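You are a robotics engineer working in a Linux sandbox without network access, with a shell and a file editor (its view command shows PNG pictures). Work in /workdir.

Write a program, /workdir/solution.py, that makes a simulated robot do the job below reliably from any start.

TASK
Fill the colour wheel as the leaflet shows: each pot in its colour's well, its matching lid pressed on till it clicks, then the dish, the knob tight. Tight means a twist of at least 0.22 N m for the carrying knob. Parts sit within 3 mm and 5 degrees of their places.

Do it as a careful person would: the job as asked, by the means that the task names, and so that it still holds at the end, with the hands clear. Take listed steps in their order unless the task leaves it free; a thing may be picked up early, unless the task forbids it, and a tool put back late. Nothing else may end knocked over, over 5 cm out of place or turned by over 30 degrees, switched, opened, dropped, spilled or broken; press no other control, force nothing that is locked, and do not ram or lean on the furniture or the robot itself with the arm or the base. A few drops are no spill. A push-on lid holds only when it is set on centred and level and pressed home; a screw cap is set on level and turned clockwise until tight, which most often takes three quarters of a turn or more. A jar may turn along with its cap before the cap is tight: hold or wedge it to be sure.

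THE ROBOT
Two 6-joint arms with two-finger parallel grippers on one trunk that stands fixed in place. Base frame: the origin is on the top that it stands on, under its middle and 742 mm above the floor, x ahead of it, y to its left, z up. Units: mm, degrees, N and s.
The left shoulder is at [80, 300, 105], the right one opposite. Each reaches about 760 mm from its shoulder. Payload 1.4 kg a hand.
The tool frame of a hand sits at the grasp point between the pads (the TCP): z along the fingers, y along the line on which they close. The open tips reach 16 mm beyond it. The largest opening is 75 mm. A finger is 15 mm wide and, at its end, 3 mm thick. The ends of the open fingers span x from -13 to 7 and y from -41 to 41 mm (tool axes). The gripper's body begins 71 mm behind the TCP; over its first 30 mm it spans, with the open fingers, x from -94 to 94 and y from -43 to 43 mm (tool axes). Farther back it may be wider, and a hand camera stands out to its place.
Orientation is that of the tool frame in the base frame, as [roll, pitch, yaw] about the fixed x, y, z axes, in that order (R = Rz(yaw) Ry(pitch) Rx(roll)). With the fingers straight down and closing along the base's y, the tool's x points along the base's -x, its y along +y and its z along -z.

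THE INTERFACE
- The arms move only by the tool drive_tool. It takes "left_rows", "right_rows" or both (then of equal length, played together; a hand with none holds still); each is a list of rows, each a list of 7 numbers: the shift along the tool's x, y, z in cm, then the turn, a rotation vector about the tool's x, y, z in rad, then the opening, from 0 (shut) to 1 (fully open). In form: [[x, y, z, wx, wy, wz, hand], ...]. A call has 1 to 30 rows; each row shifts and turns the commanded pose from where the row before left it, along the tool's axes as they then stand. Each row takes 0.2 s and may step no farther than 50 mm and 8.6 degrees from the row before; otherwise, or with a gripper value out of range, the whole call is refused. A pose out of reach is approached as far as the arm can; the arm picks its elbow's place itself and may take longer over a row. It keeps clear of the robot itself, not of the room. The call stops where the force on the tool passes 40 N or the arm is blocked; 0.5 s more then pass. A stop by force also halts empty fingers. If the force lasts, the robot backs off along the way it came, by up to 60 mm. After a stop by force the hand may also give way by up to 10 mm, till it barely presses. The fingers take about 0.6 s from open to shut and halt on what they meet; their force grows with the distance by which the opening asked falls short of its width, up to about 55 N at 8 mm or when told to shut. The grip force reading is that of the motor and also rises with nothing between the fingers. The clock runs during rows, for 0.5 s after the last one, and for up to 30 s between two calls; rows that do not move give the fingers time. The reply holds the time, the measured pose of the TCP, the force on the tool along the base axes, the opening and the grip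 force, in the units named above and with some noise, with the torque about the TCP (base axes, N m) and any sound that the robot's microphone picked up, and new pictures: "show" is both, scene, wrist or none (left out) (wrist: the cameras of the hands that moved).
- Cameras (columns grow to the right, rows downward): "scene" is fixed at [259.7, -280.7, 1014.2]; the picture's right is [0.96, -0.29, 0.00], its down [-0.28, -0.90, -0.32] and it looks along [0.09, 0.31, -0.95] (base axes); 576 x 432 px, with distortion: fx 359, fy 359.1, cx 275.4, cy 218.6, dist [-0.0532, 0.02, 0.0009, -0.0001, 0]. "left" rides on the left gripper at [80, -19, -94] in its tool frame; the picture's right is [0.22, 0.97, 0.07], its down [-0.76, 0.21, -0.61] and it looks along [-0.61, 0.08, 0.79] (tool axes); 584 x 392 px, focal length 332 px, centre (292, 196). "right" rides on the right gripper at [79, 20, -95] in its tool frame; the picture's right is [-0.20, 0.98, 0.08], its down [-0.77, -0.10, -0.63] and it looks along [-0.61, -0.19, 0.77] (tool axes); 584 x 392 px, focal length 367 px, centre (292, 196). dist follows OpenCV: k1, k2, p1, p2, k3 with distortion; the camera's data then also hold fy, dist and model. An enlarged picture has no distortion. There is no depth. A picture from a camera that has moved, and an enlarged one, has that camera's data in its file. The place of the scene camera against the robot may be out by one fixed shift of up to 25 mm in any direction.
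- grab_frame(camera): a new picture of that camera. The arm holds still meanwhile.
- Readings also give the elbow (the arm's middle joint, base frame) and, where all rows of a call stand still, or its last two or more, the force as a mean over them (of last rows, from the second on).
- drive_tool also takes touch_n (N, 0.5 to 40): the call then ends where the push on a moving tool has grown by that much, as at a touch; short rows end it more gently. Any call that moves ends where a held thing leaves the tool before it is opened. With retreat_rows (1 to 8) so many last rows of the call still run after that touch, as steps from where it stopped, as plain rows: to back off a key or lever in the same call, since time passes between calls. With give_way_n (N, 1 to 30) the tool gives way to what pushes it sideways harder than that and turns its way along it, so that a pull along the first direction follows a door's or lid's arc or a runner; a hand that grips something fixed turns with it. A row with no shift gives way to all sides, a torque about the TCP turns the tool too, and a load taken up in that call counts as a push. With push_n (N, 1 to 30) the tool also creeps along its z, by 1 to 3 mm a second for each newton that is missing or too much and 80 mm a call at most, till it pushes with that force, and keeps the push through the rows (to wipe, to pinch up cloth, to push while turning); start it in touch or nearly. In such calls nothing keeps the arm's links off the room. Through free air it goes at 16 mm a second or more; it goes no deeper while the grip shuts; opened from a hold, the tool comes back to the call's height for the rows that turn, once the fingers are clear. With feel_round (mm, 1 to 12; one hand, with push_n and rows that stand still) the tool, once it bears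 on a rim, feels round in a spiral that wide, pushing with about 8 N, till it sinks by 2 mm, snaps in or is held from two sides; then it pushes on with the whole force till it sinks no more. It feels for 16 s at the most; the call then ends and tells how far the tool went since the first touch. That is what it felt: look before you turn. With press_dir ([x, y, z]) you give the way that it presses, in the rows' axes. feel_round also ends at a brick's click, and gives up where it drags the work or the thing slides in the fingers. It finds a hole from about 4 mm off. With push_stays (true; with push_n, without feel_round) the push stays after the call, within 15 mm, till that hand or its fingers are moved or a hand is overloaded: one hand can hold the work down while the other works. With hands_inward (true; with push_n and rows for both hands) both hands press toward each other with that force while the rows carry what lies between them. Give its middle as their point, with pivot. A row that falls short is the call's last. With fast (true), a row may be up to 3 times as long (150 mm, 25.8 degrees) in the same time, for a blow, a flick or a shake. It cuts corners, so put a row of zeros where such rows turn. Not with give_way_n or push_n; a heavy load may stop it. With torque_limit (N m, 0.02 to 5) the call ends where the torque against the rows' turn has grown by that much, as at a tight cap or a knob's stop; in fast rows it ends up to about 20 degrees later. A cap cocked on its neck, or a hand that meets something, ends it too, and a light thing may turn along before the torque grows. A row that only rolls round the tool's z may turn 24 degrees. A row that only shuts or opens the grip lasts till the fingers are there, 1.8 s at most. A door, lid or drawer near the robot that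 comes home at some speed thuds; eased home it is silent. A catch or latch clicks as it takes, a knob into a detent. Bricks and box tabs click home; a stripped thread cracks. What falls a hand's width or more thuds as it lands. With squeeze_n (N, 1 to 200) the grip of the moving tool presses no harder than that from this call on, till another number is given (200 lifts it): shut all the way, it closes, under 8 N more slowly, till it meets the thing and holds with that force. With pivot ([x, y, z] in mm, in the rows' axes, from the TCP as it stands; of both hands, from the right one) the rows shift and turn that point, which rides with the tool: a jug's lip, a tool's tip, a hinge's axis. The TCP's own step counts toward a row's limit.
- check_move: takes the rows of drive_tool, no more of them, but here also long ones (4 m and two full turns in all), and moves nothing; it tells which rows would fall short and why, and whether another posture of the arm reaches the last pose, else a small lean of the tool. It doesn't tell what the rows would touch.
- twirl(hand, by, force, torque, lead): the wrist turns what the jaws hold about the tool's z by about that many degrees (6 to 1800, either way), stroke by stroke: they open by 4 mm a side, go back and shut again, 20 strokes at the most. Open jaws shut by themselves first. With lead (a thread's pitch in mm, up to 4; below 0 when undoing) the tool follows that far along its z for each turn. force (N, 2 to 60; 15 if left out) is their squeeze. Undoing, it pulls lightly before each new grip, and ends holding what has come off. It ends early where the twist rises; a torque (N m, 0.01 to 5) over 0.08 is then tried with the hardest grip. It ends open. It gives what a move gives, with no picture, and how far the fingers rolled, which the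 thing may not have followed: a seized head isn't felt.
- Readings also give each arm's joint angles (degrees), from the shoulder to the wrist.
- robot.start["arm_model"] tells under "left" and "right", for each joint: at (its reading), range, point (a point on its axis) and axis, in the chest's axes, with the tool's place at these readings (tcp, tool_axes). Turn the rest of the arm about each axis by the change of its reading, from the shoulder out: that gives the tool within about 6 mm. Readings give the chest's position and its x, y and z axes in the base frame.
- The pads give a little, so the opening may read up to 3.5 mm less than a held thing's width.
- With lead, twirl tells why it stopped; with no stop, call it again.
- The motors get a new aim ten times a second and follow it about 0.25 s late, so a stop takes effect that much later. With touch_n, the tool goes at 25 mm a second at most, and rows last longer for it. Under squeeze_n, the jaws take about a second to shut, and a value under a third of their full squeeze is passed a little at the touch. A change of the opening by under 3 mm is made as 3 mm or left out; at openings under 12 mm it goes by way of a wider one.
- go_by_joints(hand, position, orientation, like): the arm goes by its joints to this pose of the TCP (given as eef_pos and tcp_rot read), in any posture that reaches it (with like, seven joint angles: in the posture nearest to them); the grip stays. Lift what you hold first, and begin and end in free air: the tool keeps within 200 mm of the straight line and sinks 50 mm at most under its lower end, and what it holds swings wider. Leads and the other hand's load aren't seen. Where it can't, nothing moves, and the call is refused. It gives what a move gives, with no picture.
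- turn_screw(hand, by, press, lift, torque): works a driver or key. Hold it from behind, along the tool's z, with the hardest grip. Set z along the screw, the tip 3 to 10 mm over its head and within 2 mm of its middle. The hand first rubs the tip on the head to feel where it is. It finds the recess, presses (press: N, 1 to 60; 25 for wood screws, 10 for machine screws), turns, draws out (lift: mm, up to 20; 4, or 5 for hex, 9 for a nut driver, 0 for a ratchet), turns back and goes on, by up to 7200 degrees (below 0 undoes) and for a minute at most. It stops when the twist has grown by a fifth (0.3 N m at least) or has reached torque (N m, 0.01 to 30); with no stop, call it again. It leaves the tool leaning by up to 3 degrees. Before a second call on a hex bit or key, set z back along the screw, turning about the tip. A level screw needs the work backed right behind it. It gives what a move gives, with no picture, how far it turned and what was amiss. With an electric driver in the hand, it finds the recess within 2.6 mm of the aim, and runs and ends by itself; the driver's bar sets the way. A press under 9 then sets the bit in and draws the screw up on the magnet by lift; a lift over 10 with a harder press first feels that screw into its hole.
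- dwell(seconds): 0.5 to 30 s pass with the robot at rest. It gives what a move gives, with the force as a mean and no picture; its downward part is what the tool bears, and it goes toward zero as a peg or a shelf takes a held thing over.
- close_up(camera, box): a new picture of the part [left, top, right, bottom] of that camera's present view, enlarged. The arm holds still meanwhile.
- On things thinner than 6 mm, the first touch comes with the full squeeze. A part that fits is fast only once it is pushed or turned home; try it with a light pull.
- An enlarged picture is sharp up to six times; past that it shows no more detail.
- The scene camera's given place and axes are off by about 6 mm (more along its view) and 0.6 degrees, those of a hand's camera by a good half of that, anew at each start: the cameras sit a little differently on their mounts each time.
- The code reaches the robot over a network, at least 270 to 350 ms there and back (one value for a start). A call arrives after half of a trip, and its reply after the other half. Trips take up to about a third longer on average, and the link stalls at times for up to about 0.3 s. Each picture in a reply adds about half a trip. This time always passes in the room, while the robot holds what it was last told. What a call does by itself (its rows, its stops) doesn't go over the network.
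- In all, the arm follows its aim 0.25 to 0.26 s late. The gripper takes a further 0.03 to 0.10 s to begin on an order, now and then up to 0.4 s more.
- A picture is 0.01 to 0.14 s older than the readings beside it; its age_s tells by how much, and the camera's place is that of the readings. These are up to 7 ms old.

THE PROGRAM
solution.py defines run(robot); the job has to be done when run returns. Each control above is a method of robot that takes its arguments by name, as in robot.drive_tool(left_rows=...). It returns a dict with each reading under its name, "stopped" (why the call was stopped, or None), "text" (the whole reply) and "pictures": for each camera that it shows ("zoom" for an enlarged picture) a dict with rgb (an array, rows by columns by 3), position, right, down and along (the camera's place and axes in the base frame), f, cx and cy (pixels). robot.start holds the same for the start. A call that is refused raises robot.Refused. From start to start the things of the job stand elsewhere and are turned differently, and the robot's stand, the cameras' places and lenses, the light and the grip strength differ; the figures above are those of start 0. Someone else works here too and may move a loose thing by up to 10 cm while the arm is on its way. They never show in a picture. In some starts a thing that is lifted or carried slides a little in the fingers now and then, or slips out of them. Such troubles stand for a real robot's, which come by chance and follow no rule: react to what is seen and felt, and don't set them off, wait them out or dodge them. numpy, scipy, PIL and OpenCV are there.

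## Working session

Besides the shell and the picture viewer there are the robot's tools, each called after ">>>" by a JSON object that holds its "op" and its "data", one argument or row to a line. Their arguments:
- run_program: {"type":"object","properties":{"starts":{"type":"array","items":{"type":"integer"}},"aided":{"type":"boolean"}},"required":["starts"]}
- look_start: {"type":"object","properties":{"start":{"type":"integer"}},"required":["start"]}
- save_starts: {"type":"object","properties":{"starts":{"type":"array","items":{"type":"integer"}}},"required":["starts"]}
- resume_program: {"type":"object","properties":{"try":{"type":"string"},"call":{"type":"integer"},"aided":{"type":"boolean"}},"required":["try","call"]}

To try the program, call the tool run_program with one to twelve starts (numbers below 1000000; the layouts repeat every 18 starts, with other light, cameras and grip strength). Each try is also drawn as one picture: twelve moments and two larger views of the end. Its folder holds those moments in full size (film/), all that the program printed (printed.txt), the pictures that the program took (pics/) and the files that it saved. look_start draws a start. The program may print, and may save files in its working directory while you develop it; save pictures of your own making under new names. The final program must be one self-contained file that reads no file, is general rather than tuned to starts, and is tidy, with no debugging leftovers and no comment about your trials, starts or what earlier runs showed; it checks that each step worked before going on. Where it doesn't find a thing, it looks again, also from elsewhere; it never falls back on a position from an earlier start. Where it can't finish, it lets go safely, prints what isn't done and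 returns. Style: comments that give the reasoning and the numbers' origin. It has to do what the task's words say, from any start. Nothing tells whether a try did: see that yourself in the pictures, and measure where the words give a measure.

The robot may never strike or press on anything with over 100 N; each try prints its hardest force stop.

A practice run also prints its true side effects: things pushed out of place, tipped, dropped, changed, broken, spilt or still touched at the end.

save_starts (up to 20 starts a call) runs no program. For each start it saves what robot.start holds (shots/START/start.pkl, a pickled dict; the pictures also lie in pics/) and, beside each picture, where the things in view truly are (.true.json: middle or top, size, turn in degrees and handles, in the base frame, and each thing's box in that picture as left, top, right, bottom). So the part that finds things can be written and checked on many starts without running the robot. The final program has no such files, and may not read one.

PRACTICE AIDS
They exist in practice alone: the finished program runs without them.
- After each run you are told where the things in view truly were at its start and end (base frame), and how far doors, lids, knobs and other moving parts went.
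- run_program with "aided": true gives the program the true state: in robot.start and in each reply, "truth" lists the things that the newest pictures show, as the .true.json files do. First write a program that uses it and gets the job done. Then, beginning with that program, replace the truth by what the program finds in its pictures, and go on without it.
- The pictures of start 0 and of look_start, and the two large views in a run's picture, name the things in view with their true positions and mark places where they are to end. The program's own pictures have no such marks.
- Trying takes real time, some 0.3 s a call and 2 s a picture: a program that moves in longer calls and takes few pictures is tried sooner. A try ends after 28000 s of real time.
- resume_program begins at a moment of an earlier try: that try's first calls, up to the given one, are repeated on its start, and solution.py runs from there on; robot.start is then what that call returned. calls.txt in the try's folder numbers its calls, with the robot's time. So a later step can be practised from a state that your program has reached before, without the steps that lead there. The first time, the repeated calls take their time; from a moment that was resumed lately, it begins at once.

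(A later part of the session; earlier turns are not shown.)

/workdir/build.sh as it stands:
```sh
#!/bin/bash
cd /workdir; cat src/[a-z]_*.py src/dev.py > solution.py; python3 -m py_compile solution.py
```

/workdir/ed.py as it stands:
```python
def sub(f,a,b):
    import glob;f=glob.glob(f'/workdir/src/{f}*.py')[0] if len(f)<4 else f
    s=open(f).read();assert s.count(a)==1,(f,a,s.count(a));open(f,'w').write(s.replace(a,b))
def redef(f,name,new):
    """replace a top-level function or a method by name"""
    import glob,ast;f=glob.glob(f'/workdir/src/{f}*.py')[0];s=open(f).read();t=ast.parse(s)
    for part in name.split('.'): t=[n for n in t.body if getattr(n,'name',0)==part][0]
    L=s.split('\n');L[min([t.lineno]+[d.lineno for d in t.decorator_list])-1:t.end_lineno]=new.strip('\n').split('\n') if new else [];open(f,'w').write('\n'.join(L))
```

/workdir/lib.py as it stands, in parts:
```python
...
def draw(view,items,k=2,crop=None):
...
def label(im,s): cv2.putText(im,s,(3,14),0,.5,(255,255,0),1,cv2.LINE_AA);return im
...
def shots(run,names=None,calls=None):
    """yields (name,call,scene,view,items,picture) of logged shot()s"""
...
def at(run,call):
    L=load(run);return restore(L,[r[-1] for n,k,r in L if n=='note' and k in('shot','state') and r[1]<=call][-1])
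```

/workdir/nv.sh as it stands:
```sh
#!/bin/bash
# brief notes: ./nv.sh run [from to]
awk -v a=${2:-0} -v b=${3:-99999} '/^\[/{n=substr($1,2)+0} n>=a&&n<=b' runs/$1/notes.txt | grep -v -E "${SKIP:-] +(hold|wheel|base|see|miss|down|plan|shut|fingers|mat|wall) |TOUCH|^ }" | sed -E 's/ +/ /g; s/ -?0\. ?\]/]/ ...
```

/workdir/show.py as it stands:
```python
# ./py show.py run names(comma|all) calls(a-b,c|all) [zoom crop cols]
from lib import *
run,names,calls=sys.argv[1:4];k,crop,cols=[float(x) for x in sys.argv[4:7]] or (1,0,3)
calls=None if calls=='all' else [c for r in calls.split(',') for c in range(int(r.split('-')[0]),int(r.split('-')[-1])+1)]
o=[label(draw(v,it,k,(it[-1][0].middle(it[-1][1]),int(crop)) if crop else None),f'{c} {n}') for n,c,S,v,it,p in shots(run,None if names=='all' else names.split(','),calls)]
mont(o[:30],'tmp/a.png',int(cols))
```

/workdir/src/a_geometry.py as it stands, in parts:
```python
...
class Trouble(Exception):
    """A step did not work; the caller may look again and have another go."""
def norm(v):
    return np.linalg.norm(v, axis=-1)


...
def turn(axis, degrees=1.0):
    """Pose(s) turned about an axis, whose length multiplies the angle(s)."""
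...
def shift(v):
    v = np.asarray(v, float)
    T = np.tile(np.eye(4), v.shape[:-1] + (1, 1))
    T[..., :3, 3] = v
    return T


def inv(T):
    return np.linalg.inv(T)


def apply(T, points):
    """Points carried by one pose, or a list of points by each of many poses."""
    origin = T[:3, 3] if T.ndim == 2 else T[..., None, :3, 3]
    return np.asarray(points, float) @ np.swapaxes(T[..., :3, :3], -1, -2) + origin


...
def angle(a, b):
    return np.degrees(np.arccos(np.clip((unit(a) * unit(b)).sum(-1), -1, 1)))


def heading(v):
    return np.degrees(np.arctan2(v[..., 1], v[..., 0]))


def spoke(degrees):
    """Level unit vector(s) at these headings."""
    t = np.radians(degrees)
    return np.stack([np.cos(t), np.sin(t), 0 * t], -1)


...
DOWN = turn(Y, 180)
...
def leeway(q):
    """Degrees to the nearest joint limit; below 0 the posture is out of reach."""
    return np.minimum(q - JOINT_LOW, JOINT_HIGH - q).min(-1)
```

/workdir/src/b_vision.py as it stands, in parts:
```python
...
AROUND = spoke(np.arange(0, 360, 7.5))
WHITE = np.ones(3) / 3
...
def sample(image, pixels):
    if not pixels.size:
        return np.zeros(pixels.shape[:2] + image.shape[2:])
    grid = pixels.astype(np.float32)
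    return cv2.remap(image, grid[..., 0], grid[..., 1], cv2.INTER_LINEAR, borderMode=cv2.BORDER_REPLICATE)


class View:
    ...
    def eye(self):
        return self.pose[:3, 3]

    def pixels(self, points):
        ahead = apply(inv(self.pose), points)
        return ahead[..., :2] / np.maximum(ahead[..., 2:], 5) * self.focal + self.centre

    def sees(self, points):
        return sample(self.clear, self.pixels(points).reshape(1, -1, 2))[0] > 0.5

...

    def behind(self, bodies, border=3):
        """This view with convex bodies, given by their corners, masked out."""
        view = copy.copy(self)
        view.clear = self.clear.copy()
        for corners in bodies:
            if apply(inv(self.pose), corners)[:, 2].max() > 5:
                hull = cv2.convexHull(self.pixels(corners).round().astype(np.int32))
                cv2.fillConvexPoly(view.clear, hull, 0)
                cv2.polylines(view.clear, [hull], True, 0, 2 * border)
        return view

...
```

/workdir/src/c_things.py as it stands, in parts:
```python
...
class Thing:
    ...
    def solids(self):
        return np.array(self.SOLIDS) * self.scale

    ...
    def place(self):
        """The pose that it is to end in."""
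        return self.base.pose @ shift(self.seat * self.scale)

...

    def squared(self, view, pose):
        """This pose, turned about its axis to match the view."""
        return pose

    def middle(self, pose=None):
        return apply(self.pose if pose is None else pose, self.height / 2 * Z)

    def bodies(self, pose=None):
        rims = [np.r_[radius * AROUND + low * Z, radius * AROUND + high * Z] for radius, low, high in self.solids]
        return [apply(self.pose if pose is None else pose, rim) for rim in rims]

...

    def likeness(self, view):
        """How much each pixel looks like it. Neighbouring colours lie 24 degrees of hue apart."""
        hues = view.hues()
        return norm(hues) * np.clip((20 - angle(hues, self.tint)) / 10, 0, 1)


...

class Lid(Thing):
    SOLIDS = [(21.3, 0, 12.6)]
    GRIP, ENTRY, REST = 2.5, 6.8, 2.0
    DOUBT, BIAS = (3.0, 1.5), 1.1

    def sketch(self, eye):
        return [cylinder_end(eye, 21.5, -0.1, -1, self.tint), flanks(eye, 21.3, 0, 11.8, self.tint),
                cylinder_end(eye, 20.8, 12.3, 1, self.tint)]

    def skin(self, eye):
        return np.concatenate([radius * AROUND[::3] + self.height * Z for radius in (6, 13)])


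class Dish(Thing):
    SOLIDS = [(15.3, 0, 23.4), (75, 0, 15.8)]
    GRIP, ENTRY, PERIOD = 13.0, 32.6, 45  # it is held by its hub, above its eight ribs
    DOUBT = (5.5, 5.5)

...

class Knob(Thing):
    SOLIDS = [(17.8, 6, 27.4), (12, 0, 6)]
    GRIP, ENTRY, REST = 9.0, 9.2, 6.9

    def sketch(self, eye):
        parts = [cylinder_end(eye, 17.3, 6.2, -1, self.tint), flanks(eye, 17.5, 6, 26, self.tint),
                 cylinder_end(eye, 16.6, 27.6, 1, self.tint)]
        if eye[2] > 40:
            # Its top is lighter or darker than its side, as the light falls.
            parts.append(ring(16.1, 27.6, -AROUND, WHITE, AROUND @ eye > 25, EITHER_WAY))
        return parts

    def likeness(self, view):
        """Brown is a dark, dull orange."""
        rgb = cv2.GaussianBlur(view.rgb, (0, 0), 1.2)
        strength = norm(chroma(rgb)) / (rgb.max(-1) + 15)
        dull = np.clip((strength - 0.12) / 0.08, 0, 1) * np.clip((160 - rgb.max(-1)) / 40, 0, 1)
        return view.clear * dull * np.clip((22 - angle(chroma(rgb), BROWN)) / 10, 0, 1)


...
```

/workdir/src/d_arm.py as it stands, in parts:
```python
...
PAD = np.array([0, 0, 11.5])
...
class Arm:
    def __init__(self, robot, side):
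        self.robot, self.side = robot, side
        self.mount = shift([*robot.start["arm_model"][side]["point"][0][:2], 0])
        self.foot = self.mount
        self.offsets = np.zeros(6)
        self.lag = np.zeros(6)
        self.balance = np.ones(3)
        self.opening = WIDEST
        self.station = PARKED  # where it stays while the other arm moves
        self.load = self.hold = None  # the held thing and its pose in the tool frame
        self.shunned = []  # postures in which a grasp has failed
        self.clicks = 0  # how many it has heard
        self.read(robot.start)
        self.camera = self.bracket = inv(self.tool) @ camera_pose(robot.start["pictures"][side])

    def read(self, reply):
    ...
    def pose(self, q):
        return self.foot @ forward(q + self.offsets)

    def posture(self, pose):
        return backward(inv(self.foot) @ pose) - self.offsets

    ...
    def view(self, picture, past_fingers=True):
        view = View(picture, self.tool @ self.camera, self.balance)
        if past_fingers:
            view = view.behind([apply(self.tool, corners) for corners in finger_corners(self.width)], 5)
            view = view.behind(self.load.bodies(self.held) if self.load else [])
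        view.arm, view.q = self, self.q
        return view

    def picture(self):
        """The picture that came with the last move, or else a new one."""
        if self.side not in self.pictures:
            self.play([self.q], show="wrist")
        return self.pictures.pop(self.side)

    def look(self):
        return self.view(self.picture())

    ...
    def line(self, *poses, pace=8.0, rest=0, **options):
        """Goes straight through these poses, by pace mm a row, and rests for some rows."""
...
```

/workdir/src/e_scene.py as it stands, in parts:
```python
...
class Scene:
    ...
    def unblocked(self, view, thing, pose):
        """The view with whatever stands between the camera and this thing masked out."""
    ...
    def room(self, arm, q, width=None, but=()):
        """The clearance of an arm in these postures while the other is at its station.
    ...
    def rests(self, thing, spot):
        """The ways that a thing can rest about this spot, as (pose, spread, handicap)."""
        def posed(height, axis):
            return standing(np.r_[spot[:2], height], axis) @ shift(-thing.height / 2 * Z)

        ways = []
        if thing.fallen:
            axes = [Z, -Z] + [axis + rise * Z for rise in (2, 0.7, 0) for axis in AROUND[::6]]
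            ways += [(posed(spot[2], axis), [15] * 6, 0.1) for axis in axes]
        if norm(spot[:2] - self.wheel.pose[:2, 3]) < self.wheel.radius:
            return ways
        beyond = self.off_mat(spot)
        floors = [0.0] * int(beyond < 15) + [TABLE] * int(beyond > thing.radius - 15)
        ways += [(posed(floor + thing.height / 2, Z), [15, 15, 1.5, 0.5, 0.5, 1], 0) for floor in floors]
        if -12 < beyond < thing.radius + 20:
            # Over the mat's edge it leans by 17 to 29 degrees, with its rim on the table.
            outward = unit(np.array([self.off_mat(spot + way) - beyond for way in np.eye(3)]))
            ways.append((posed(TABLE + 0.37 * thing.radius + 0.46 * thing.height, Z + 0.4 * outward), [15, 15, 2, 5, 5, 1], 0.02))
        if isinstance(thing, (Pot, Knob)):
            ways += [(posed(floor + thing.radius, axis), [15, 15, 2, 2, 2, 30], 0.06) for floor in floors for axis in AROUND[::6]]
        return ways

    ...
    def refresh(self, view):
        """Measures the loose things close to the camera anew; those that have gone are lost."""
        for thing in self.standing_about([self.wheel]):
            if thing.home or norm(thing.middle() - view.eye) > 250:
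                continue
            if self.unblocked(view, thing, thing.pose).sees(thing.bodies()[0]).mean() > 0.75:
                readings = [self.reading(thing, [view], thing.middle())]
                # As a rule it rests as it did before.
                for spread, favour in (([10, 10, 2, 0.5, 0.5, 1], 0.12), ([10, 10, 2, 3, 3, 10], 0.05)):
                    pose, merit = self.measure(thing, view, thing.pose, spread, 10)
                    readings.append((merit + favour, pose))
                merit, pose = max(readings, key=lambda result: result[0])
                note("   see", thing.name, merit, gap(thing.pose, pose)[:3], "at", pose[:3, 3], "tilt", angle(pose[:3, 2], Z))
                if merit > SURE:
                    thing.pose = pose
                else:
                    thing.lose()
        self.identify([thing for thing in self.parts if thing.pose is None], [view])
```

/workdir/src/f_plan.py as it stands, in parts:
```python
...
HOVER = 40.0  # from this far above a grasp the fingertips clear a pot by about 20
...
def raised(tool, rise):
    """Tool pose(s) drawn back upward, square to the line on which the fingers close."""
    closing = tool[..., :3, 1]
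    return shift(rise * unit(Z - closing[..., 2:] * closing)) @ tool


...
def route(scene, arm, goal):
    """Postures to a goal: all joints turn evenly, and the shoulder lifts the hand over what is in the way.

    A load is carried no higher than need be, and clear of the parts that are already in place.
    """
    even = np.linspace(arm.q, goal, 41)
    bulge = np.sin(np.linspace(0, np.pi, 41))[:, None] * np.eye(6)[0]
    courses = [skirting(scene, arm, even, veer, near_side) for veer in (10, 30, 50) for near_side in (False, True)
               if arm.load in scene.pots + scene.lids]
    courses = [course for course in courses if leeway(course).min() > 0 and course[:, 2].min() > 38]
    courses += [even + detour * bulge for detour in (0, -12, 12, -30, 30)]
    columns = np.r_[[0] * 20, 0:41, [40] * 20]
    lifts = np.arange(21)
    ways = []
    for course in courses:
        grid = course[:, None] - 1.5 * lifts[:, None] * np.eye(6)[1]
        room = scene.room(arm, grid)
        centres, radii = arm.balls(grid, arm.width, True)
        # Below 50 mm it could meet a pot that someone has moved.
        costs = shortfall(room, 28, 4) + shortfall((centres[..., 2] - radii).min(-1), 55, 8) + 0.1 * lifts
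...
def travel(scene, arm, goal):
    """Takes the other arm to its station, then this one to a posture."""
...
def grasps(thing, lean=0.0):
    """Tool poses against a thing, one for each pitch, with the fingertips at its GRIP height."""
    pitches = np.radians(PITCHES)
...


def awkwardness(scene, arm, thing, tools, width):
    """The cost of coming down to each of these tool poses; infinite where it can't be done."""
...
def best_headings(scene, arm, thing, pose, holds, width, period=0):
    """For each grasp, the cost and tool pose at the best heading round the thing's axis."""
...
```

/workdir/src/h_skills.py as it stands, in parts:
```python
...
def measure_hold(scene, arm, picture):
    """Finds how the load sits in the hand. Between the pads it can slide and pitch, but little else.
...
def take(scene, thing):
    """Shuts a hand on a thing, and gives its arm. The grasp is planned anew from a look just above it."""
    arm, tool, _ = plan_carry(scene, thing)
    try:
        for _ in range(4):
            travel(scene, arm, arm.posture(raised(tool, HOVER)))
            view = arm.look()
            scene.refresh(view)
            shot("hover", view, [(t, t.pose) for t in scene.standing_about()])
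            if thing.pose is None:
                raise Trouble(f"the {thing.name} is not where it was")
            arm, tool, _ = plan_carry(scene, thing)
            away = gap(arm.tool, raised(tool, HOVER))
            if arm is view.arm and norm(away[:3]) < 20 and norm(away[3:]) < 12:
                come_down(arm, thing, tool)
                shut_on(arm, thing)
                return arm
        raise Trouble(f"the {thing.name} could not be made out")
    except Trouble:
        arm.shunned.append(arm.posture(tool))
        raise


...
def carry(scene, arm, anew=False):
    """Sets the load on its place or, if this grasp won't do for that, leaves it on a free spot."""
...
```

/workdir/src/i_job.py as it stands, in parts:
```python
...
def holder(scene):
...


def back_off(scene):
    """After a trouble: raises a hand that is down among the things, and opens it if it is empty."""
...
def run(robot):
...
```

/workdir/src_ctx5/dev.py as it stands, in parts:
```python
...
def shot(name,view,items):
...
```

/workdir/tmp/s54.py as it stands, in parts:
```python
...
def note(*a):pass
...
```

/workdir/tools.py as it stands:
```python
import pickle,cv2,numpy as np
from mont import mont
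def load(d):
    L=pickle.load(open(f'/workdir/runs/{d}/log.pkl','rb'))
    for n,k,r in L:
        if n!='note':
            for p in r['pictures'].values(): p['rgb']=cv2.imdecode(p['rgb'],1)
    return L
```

```bash
cd /workdir && cat > tmp/s66.py <<'E'
from lib import *
S=at('045_start182',747);a=S.arms[0];t=S.knob;print(a.load,inv(a.hold))
for hold in (inv(a.hold),*grasps(t)[8:12]):
    tools=t.place@turn(Z,np.arange(0,360,10))@hold;c=awkwardness(S,a,t,tools,t.width+10);q=a.posture(tools);ok=leeway(q)>0
    print(angle(hold[:3,0],Z)-90,apply(hold,PAD),c[ok],S.room(a,q[ok],t.width+10,[t]),leeway(a.posture(raised(tools,40)))[ok],sep='\n   ')
E
./py tmp/s66.py;  ./py show.py 045_start182 hold 730,747,761,778 3 200 4
```

```text
<lib.Knob object at 0x7fc852fc4830> [[-0.74 -0.64  0.19 -2.56]
 [-0.63  0.77  0.14 -1.82]
 [-0.24 -0.02 -0.97 27.88]
 [ 0.    0.    0.    1.  ]]
13.705110728641145
   [-0.36 -0.2  16.71]
   [ inf  inf  inf  inf  inf 6.23 4.78 4.05 3.9  4.3  5.33  inf  inf  inf  inf]
   [14.31 14.31 14.31 14.31 14.31 14.31 14.31 14.31 14.31 14.31 14.31 14.31 14.31 14.31 14.31]
   [-11.13  -9.37  -6.4   -3.81  -1.65   0.03   1.2    1.83   1.92   1.46   0.48  -1.01  -2.97  -5.35  -8.1 ]
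1.4210854715202004e-14
   [ 0.    0.   13.19]
   [inf inf inf]
   [12.65 12.65 12.65]
   [-10.75  -9.41 -10.74]
10.000000000000014
   [ 0.    0.   14.17]
   [inf inf inf inf inf inf inf inf inf inf inf inf inf inf inf]
   [12.91 12.91 12.91 12.91 12.91 12.91 12.91 12.91 12.91 12.91 12.91 12.91 12.91 12.91 12.91]
   [ -7.47  -8.73 -10.18 -11.79 -11.99 -10.33  -8.83  -7.54  -6.5   -5.74  -5.27  -5.11  -5.26  -5.72  -6.46]
18.000000000000014
   [ 0.    0.   14.83]
   [1.39 3.99  inf  inf  inf  inf  inf 4.22 1.47 0.35 0.11 0.05 0.04 0.06 0.12 0.35]
   [12.83 12.83 12.83 12.83 12.83 12.83 12.83 12.83 12.83 12.83 12.83 12.83 12.83 12.83 12.83 12.83]
   [  4.38   1.2   -2.57  -6.84 -11.53  -7.3   -2.93   0.92   4.18   6.78   8.66   9.81  10.21   9.85   8.75   6.91]
26.000000000000014
   [ 0.    0.   15.37]
   [0.56 0.71 1.91  inf  inf  inf  inf 2.15 0.67 0.52 0.39 0.3  0.24 0.23 0.25 0.32 0.43]
   [12.73 12.73 12.73 12.73 12.73 12.73 12.73 12.73 12.73 12.73 12.73 12.73 12.73 12.73 12.73 12.73 12.73]
   [ 14.69   9.82   4.    -2.69 -10.15 -10.99  -3.37   3.46   9.42  14.41  18.34  21.17  22.87  23.46  22.92  21.27  18.52]
```

View /workdir/tmp/a.png

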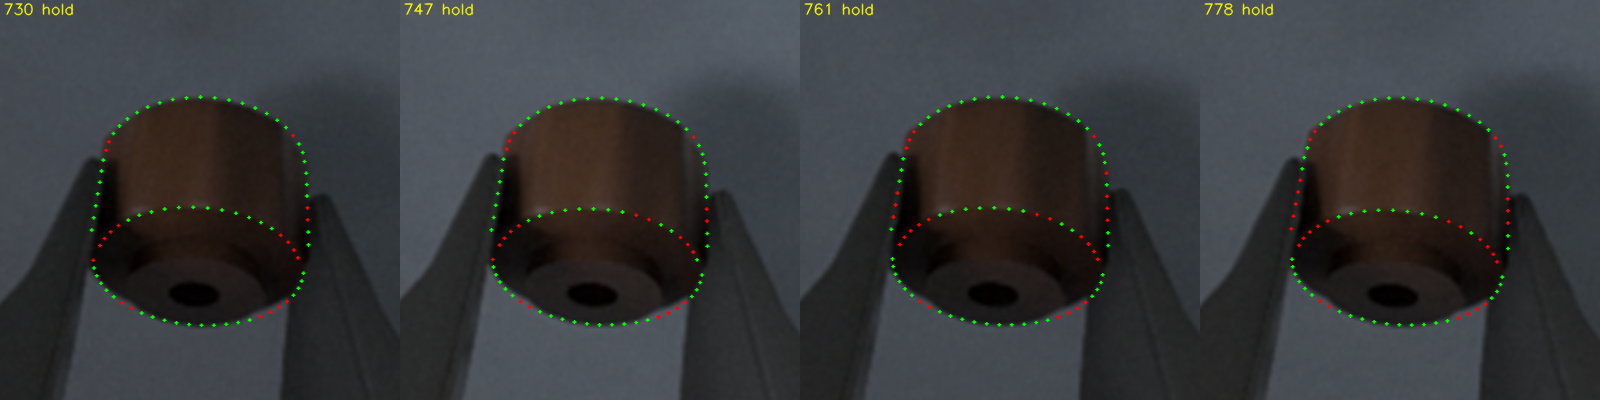

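```bash
cd /workdir && cat exp.sh; ls exp; tail -20 exp/$(ls -t exp | grep -v drop | head -1); ./nv.sh 045_start182 40 75 | cut -c1-120; ./py show.py 045_start182 hover 684,706,723,739 3 200 4
```

```text
#!/bin/bash
# ./exp.sh FILE RUN CALL : FILE defines job(scene)
cd /workdir; ./build.sh
python3 - $2 $3 >> solution.py <<'P'
import sys,pickle,zlib,base64;sys.path.insert(0,'/workdir')
from tools import load
L=load(sys.argv[1]);c=int(sys.argv[2])
st=[r[-1] for n,k,r in L if n=='note' and k in('shot','state') and r[1]<=c][-1]
first={'arm_model':L[0][2]['arm_model'],'pictures':{k:{**p,'rgb':p['rgb']*0} for k,p in L[0][2]['pictures'].items()}}
print('import zlib,base64\nRESUME=zlib.decompress(base64.b64decode(%r))\n_job=lambda robot:job(resumed(robot))'%base64.b64encode(zlib.compress(pickle.dumps((st,first)))))
P
cat $1 >> solution.py; python3 -m py_compile solution.py
drop.py
e1.py
e2.py
e3.py
e4.py
e5.py
e6.py
e7.py
e8.py
e9.py
p1.py
p2.py
p3.py
p4.py
p5.py
p6.py
p7.py
p8.py
def job(S):
    a=S.arms[0];T=a.tool
    for k in range(1,30):
        a.line(shift(4*k*Y)@T,pace=2,rest=2);note('probe',S.wall,apply(a.tool,16*Z),a.force)
        if norm(a.force)>12:break
    a.line(T)
[68 238s] calibrated 0.75 scale 144.9 26 18
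[70 274s] take red pot right [ 32. -2. 127. 27. 4. 3.] pitch 26.42 lean 0.0 tilt 0.58
```

View /workdir/tmp/a.png

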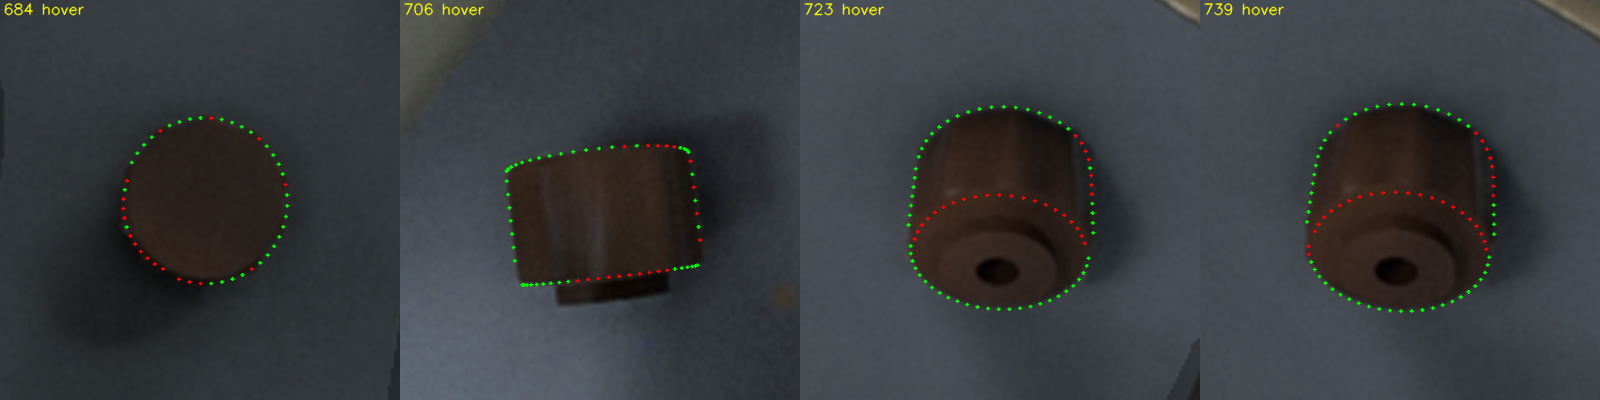

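```bash
cd /workdir && cat > exp/p9.py <<'E'
def job(S):
    old=Scene.refresh
    for n in('yellow','blue','pink'):
        t=[x for x in S.lids if n in x.name][0];flip=lambda P:P@shift(t.height*Z)@DOWN
        def ref(s,v):
            old(s,v)
            if t.pose is not None and t.pose[2,2]>.7 and stage==0: t.pose=flip(t.pose)
        Scene.refresh=ref;t.pose=flip(t.pose)
        try:
            for stage in range(3):
                a=take(S,t);a.line(raised(a.tool,HOVER));measure_hold(S,a,a.picture());carry(S,a,True)
                if t.pose[2,2]>.7: break
            stage=9
            for a in S.arms:
                c,T=best_headings(S,a,t,t.pose,grasps(t),60)
                for k in np.nonzero(c<15)[0][::3]:
                    travel(S,a,a.posture(raised(T[k],HOVER)));v=a.look();S.refresh(v)
                    if t.pose is None: break
                    shot('flipped',v,[(t,t.pose)])
        except Trouble as e:
            note('TROUBLE',e);back_off(S)
            if holder(S): return
E
./exp.sh exp/p9.py 045_start182 68
```

```text
(no output)
```

>>> {"op": "resume_program", "data": {
  "try": "045_start182",
  "call": 68
}}

```text
start 182: the program ran to its end; ended at 512 s after 57 calls; force stops 0; side effects: none; picture: runs/046_start182/film.png
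truly, at the start (base frame, mm): red paint pot middle [329.0, -125.0, 24.0], turned 126.0 degrees; orange paint pot middle [200.0, 229.0, 24.0], turned 165.0 degrees; yellow paint pot middle [232.0, 375.0, 24.0], turned 127.0 degrees; green paint pot middle [247.0, 289.0, 24.0], turned 129.0 degrees; teal paint pot middle [333.0, 168.0, 24.0], turned 124.0 degrees; blue paint pot middle [425.0, 349.0, 24.0], turned 99.0 degrees; purple paint pot middle [318.0, 372.0, 24.0], turned 26.0 degrees; pink paint pot middle [498.0, 228.0, 24.0], turned 80.0 degrees; mixing dish middle [395.0, -319.0, 18.0], turned -166.0 degrees; red pot lid middle [248.0, -287.0, 12.0], turned -42.0 degrees; orange pot lid middle [493.0, -120.0, 12.0], turned 112.0 degrees; yellow pot lid middle [180.0, 1.0, 12.0], turned -178.0 degrees; green pot lid middle [189.0, -92.0, 12.0], turned 14.0 degrees; teal pot lid middle [138.0, -225.0, 7.0], turned 84.0 degrees; purple pot lid middle [159.0, 114.0, 6.0], turned -65.0 degrees; pink pot lid middle [258.0, -180.0, 12.0], turned 18.0 degrees
truly, at the end (base frame, mm): red paint pot middle [329.0, -125.0, 24.0], turned 126.0 degrees; orange paint pot middle [200.0, 229.0, 24.0], turned 165.0 degrees; yellow paint pot middle [232.0, 375.0, 24.0], turned 127.0 degrees; green paint pot middle [247.0, 289.0, 24.0], turned 129.0 degrees; teal paint pot middle [333.0, 168.0, 24.0], turned 124.0 degrees; blue paint pot middle [425.0, 349.0, 24.0], turned 99.0 degrees; purple paint pot middle [318.0, 372.0, 24.0], turned 26.0 degrees; pink paint pot middle [498.0, 228.0, 24.0], turned 80.0 degrees; mixing dish middle [395.0, -319.0, 18.0], turned -166.0 degrees; red pot lid middle [248.0, -287.0, 12.0], turned -42.0 degrees; orange pot lid middle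 [493.0, -120.0, 12.0], turned 112.0 degrees; yellow pot lid middle [388.0, 164.0, 12.0], turned -106.0 degrees; green pot lid middle [189.0, -92.0, 12.0], turned 14.0 degrees; teal pot lid middle [138.0, -225.0, 7.0], turned 84.0 degrees; blue pot lid middle [238.0, -367.0, 12.0], turned -35.0 degrees; purple pot lid middle [159.0, 114.0, 6.0], turned -65.0 degrees
```

```bash
cd /workdir && ./nv.sh 046_start182 | cut -c1-140; ./py show.py 046_start182 flipped,hover all 2 130 6
```

```text
[0 238s] resumed [-0.1 -0.1 0.2 -0.1 -0.1 0.2]
[0 238s] resumed [-0.1 -0. 0.1 -0. 0.1 0.1]
[2 263s] take yellow lid right [ 69. -13. 153. -10. -1. -3.] pitch 48.54 lean 0.0 tilt 179.4
[11 294s] put yellow lid [ -38.7 -264.1 20.6] [ 47. -9. 148. 33. -32. 83.]
[14 322s] set down [ 1.8 -1.9 -0.5] [-1.8 1.2 2.9]
[24 365s] take yellow lid left [-68. 48. 61. 37. 3. 2.] pitch 34.04 lean 0.0 tilt 0.43
[31 377s] put yellow lid [ 25.6 151.6] [-23. 4. 128. 16. 0. -3.]
[34 391s] set down [ 0.2 -2. 2.3] [-1.9 0.6 3.8]
[50 470s] take blue lid right [ 13. -23. 155. 44. -20. 93.] pitch -21.4 lean 0.0 tilt 161.25
[52 488s] TROUBLE the fingers met something on the way down to the blue lid
[55 494s] route right [ 54. -34. 151. 31. -37. -47.] spare -35.27 5 5
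[55 494s] TROUBLE there is no free way for the arm
[57 512s] cpu 124.62
```

View /workdir/tmp/a.png

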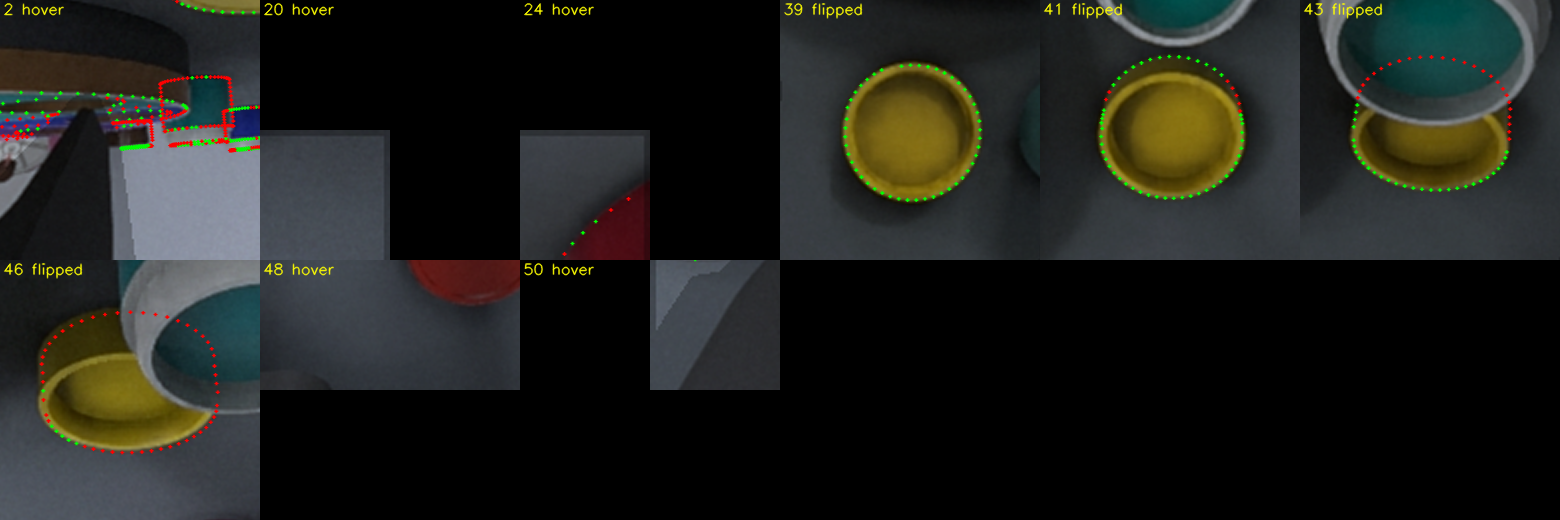

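```bash
cd /workdir && cat > tmp/s67.py <<'E'
from lib import *
def light(v,P,radii,z=0):
    px=v.pixels(apply(P,np.array(radii)[:,None,None]*AROUND+z*Z));return sample(v.rgb,px).sum(-1)+10,sample(v.clear,px).min(0)>.5
R={}
for run in['046_start182','045_start182','045_start183','044_start184','044_start185','044_start187','044_start192','036_start101','037_start105']:
  for name,call,S,v,items,p in shots(run,['hover','flipped']):
    for t,P in items:
        if not isinstance(t,(Lid,Knob)) or t.home or norm(t.middle(P)-v.eye)>250: continue
        t.pose=P;u=S.unblocked(v,t,P)
        if u.sees(t.bodies()[0]).mean()<.75: continue
        _,lo,hi=t.solids[0];O=P@shift((lo+hi)*Z)@DOWN;U=min((P,O),key=lambda p:apply(inv(p),v.eye)[2]);el=angle(U[:3,2],v.eye-U[:3,3])-90
        if isinstance(t,Lid):
            b,ok=light(u,U,np.array([15.5,17,19,19.7,20.4])*t.scale);x=np.median((b[:2].mean(0)/b[2:].max(0))[ok])
            tr=run[:3]=='046' and t.name=='yellow lid' and call>15
        else:
            b,ok=light(u,U,[1,2.5,4,7,8.5],1);x=np.percentile(b[:3],15)/np.median(b[3:]);tr=run=='045_start182' and call>710
        R.setdefault((type(t).__name__,tr),[]).append((round(float(x),2),int(el),run[-3:],call,t.name[:3]))
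for k,v in R.items(): v.sort();print(k,len(v),v[:12],v[len(v)//2])
E
./py tmp/s67.py
```

```text
('Lid', False) 140 [(0.72, 23, '105', 396, 'pur'), (0.75, 43, '182', 492, 'blu'), (0.79, 22, '192', 464, 'blu'), (0.8, 40, '182', 536, 'pur'), (0.83, 37, '182', 268, 'red'), (0.83, 47, '183', 317, 'ora'), (0.84, 21, '183', 269, 'gre'), (0.85, 16, '105', 245, 'red'), (0.85, 24, '105', 287, 'gre'), (0.85, 30, '183', 269, 'red'), (0.85, 43, '101', 392, 'blu'), (0.85, 52, '182', 490, 'blu')] (0.95, 45, '192', 335, 'gre')
('Lid', True) 4 [(0.59, 82, '182', 39, 'yel'), (0.62, 57, '182', 41, 'yel'), (0.64, 82, '182', 20, 'yel'), (0.68, 30, '182', 24, 'yel')] (0.64, 82, '182', 20, 'yel')
('Knob', False) 18 [(0.59, 11, '105', 396, 'kno'), (0.76, 6, '185', 556, 'kno'), (0.8, 8, '182', 704, 'kno'), (0.81, 19, '105', 499, 'kno'), (0.89, 0, '182', 706, 'kno'), (0.92, 32, '101', 616, 'kno'), (0.92, 49, '182', 220, 'kno'), (0.93, 13, '185', 184, 'kno'), (0.93, 21, '101', 454, 'kno'), (0.94, 28, '105', 353, 'kno'), (0.94, 36, '187', 510, 'kno'), (0.95, 34, '183', 682, 'kno')] (0.94, 28, '105', 353, 'kno')
('Knob', True) 7 [(0.26, 39, '182', 739, 'kno'), (0.26, 39, '182', 771, 'kno'), (0.27, 38, '182', 723, 'kno'), (0.27, 39, '182', 818, 'kno'), (0.28, 40, '182', 803, 'kno'), (0.29, 39, '182', 756, 'kno'), (0.29, 39, '182', 787, 'kno')] (0.27, 39, '182', 818, 'kno')
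```

```bash
cd /workdir && python3 - <<'E'
s=open('tmp/s67.py').read()
s=s.replace("def light(v,P,radii,z=0):","def light(v,P,radii,z=0,w=WHITE):").replace("sample(v.rgb,px).sum(-1)+10","np.maximum(sample(v.rgb,px)**2.2@w,1)").replace("19.7,20.4])*t.scale)","19.7,20.4])*t.scale,0,t.tint)")
open('tmp/s67.py','w').write(s)
E
./py tmp/s67.py
```

```text
('Lid', False) 140 [(0.84, 57, '101', 360, 'tea'), (0.87, 31, '183', 306, 'yel'), (0.87, 47, '183', 317, 'ora'), (0.89, 22, '192', 464, 'blu'), (0.91, 23, '185', 464, 'pur'), (0.91, 38, '185', 275, 'pin'), (0.91, 46, '182', 488, 'blu'), (0.91, 50, '101', 477, 'pin'), (0.92, 76, '184', 228, 'gre'), (0.93, 38, '105', 353, 'tea'), (0.93, 51, '192', 428, 'tea'), (0.94, 16, '105', 245, 'red')] (0.99, 50, '101', 338, 'gre')
('Lid', True) 4 [(0.35, 82, '182', 39, 'yel'), (0.38, 82, '182', 20, 'yel'), (0.48, 57, '182', 41, 'yel'), (0.66, 30, '182', 24, 'yel')] (0.48, 57, '182', 41, 'yel')
('Knob', False) 18 [(0.3, 11, '105', 396, 'kno'), (0.53, 6, '185', 556, 'kno'), (0.57, 8, '182', 704, 'kno'), (0.63, 19, '105', 499, 'kno'), (0.75, 0, '182', 706, 'kno'), (0.82, 49, '182', 220, 'kno'), (0.83, 32, '101', 616, 'kno'), (0.85, 13, '185', 184, 'kno'), (0.85, 21, '101', 454, 'kno'), (0.86, 28, '105', 353, 'kno'), (0.87, 36, '187', 510, 'kno'), (0.88, 41, '184', 681, 'kno')] (0.86, 28, '105', 353, 'kno')
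('Knob', True) 7 [(0.04, 38, '182', 723, 'kno'), (0.04, 39, '182', 739, 'kno'), (0.04, 39, '182', 771, 'kno'), (0.04, 39, '182', 818, 'kno'), (0.04, 40, '182', 803, 'kno'), (0.05, 39, '182', 756, 'kno'), (0.05, 39, '182', 787, 'kno')] (0.04, 39, '182', 818, 'kno')
```

```bash
cd /workdir && cat > tmp/e.py <<'E'
from ed import *
sub('c_','''class Lid(Thing):
''','''class Cap(Thing):
    """A thing whose outline is the same either way up."""

    def hollow(self, view, pose):
        """Whether a hollow shows where this pose has the underside."""
        raise NotImplementedError

    def squared(self, view, pose):
        flipped = pose @ shift(self.solids[0, 1:].sum() * Z) @ DOWN
        for under, over in ((pose, flipped), (flipped, pose)):
            if angle(-under[:3, 2], view.eye - under[:3, 3]) < 72:
                return under if self.hollow(view, under) else over
        # From the side, only the knob's boss tells.
        likeness = self.likeness(view).astype(np.float32)
        here, there = sample(likeness, view.pixels(apply(np.array([pose, flipped]), 10 * AROUND + 2.5 * Z))).mean(1)
        return flipped if there > here + 0.3 else pose


class Lid(Cap):
''')
sub('c_','''for radius in (6, 13)])
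''','''for radius in (6, 13)])

    def hollow(self, view, pose):
        """In the rim's shade its colour has under 0.7 of the strength; on the top, over 0.84."""
        rings = view.rings(pose, self.scale * np.array([15.5, 17, 19, 19.7, 20.4]), self.tint)
        return np.median(rings[:2].mean(0) / rings[2:].max(0)) < 0.73
''')
sub('c_','class Knob(Thing):','class Knob(Cap):')
sub('c_','''    def likeness(self, view):
        """Brown is''','''    def hollow(self, view, pose):
        """The bore gives back a twentieth of the light."""
        rings = view.rings(pose @ shift(Z), np.array([1, 2.5, 4, 7, 8.5]), WHITE)
        return np.percentile(rings[:3], 15) < 0.25 * np.median(rings[3:])

    def likeness(self, view):
        """Brown is''')
sub('b_','''    def behind(self''','''    def rings(self, pose, radii, tint):
        """The strength of a tint's light (the picture's gamma undone) along rings about a pose."""
        return np.maximum(sample(self.rgb, self.pixels(apply(pose, radii[:, None, None] * AROUND))) ** 2.2 @ tint, 1)

    def behind(self''')
s=open('src/c_things.py').read()
s=s.replace('''    def squared(self, view, pose):
        flipped''','''    def way_up(self, view, pose):
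        flipped''').replace('''    def middle(self, pose=None):''','''    def way_up(self, view, pose):
        """This pose or its upturned twin, as a close view tells."""
        return pose

    def middle(self, pose=None):''')
open('src/c_things.py','w').write(s)
sub('e_','''                    thing.pose = pose
                else:''','''                    thing.pose = thing.way_up(view, pose)
                    note("   FLIP", thing.name) if thing.pose is not pose else None
                else:''')
sub('e_','''            axes = [Z, -Z] + [axis''','''            axes = [Z] + [-Z] * (not isinstance(thing, Cap)) + [axis''')
sub('f_','''    bulge = np.sin(np.linspace(0, np.pi, 41))[:, None] * np.eye(6)[0]
''','''    bulge = np.sin(np.linspace(0, np.pi, 41))[:, None]
''')
sub('f_','''    courses += [even + detour * bulge for detour in (0, -12, 12, -30, 30)]
''','''    courses += [even + bulge * [swing, 0, 0, 0, 0, 0] for swing in (0, -12, 12, -30, 30)]
    # Close to its own foot, the arm has to unfold before the hand can turn.
    courses += [even + bulge * ([0, 0, elbow, 60, 0, 0] - even[20] * [0, 1, 1, 1, 1, 0]) for elbow in (110, 70)]
''')
sub('f_','''    courses = [course for course in courses if leeway(course).min() > 0 and course[:, 2].min() > 38]
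''','''    courses = [course for course in courses if leeway(course).min() > 0 and course[:, 2].min() > 38]
''')
sub('h_','''        raise Trouble(f"the {thing.name} could not be made out")
    except Trouble:
        arm.shunned.append(arm.posture(tool))
        raise
''','''        raise Trouble(f"the {thing.name} could not be made out")
    finally:
        arm.shunned.append(arm.posture(tool))  # if it has to be taken here again, then not like this
''')
sub('d_','# postures in which a grasp has failed','# postures that have been tried for the present part')
E
./py tmp/e.py; cat > tmp/s68.py <<'E'
from lib import *
for run in['046_start182','045_start182','044_start185','037_start131','036_start113']:
  for name,call,S,v,items,p in shots(run,['hover','flipped']):
    for t,P in items:
        if not isinstance(t,Cap) or t.home or norm(t.middle(P)-v.eye)>250: continue
        t.pose=P;u=S.unblocked(v,t,P)
        if u.sees(t.bodies()[0]).mean()<.75: continue
        F=P@shift(t.solids[0,1:].sum()*Z)@DOWN;a,b=t.way_up(v,P) is P,t.way_up(v,F) is not F
        if not(a and b): print(run,call,t.name,a,b,angle(P[:3,2],Z).round(),angle(P[:3,2],v.eye-P[:3,3]).round())
for run,call,k,g in(('046_start182',55,1,[54,-34,151,31,-37,-47]),('044_start187',154,0,[31,-18,130,60,2,22])):
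    S=at(run,call);P=route(S,S.arms[k],np.array(g,float));print(leeway(P).min())
E
./py tmp/s68.py; grep -h "route.*spare -" runs/04[45]*/notes.txt
```

```text
046_start182 2 yellow lid True False 179.0 105.0
046_start182 2 purple lid True False 18.0 76.0
046_start182 20 yellow lid False False 0.0 7.0
046_start182 24 yellow lid False False 0.0 55.0
046_start182 39 yellow lid False False 0.0 7.0
046_start182 41 yellow lid False False 0.0 30.0
046_start182 48 blue lid False False 161.0 175.0
046_start182 50 blue lid False False 161.0 171.0
045_start182 268 blue lid True False 14.0 74.0
045_start182 684 knob False False 178.0 172.0
045_start182 704 knob False False 90.0 98.0
045_start182 706 knob True False 87.0 80.0
045_start182 723 knob False False 0.0 43.0
045_start182 739 knob False False 0.0 42.0
045_start182 756 knob False False 0.0 42.0
045_start182 771 knob False False 0.0 42.0
045_start182 787 knob False False 0.0 42.0
045_start182 803 knob False False 0.0 42.0
045_start182 818 knob False False 0.0 43.0
044_start185 556 knob True False 90.0 96.0
037_start131 89 knob False False 89.0 81.0
037_start131 235 knob False False 95.0 112.0
  route right [ 54. -34. 151.  31. -37. -47.] spare 0.0 6 7
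9.246647038245726
  route left [ 31. -18. 130.  60.   2.  22.] spare 9.82 6 7
8.785392870878908
[154 458s]   route left [ 31. -18. 130. 60. 2. 22.] spare -11.46 5 5
[125 396s]   route left [-51. 28. 77. 50. -2. -4.] spare -1.52 5 11
[287 768s]   route right [ 16. -28. 140. 44. -11. -27.] spare -23.3 5 5
[563 1452s]   route left [-34. 17. 87. 64. 1. -2.] spare -2.74 11 11
```

```bash
cd /workdir && cat > tmp/s69.py <<'E'
from lib import *
ims=[]
for run,calls in[('045_start182',[704,706]),('044_start185',[184,556]),('037_start131',[89,235])]:
  for name,call,S,v,items,p in shots(run,['hover'],calls):
    t=S.knob;P=t.pose;F=P@shift(t.solids[0,1:].sum()*Z)@DOWN;L=t.likeness(v).astype('f4')
    B=apply(np.array([P,F]),10*AROUND+2.5*Z);print(call,sample(L,v.pixels(B)).mean(1))
    v.rgb*=1.6;ims.append(label(draw(v,[(t,P),B[0]],3,(t.middle(),130)),str(call)))
cv2.imwrite('tmp/a.png',np.hstack(ims)[...,::-1])
E
./py tmp/s69.py
```

```text
704 [0.   0.42]
706 [0.07 0.3 ]
184 [0.92 0.2 ]
556 [0.19 0.43]
89 [0.07 0.47]
235 [0.28 0.82]
```

View /workdir/tmp/a.png

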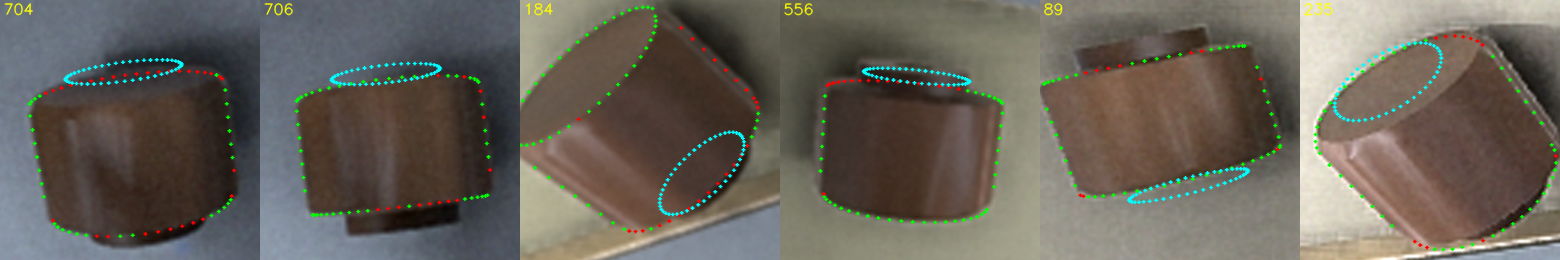

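```bash
cd /workdir && cat > tmp/e.py <<'E'
from ed import *
sub('c_','''        # From the side, only the knob's boss tells.
        likeness = self.likeness(view).astype(np.float32)
        here, there = sample(likeness, view.pixels(apply(np.array([pose, flipped]), 10 * AROUND + 2.5 * Z))).mean(1)
        return flipped if there > here + 0.3 else pose
''','''        return flipped if self.boss(view, flipped) > self.boss(view, pose) + 0.15 else pose

    def boss(self, view, pose):
        """How much its own colour carries on below the gripped part, seen from the side (0 to 1)."""
        radius, low, _ = self.solids[0]
        eye = apply(inv(pose), view.eye)
        rim = np.sign(eye[2] - low) * radius * spoke(heading(eye) + np.arange(-24, 25, 6))
        inside, near, far = sample(view.rgb, view.pixels(apply(pose, [rim + share * low * Z for share in (1.5, 0.8, -0.4)])))
        return np.mean(norm(near - far) / (norm(near - far) + norm(near - inside) + 1))
''')
E
./py tmp/e.py; sed -i 's/print(call,sample(L,v.pixels(B)).mean(1))/print(call,t.boss(v,P),t.boss(v,F))/' tmp/s69.py; ./py tmp/s69.py
```

```text
704 0.7004734 0.86948776
706 0.4047774 0.75134444
184 0.76543903 0.3074644
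556 0.7480749 0.16153938
89 0.32848647 0.4393736
235 0.2399997 0.46227747
```

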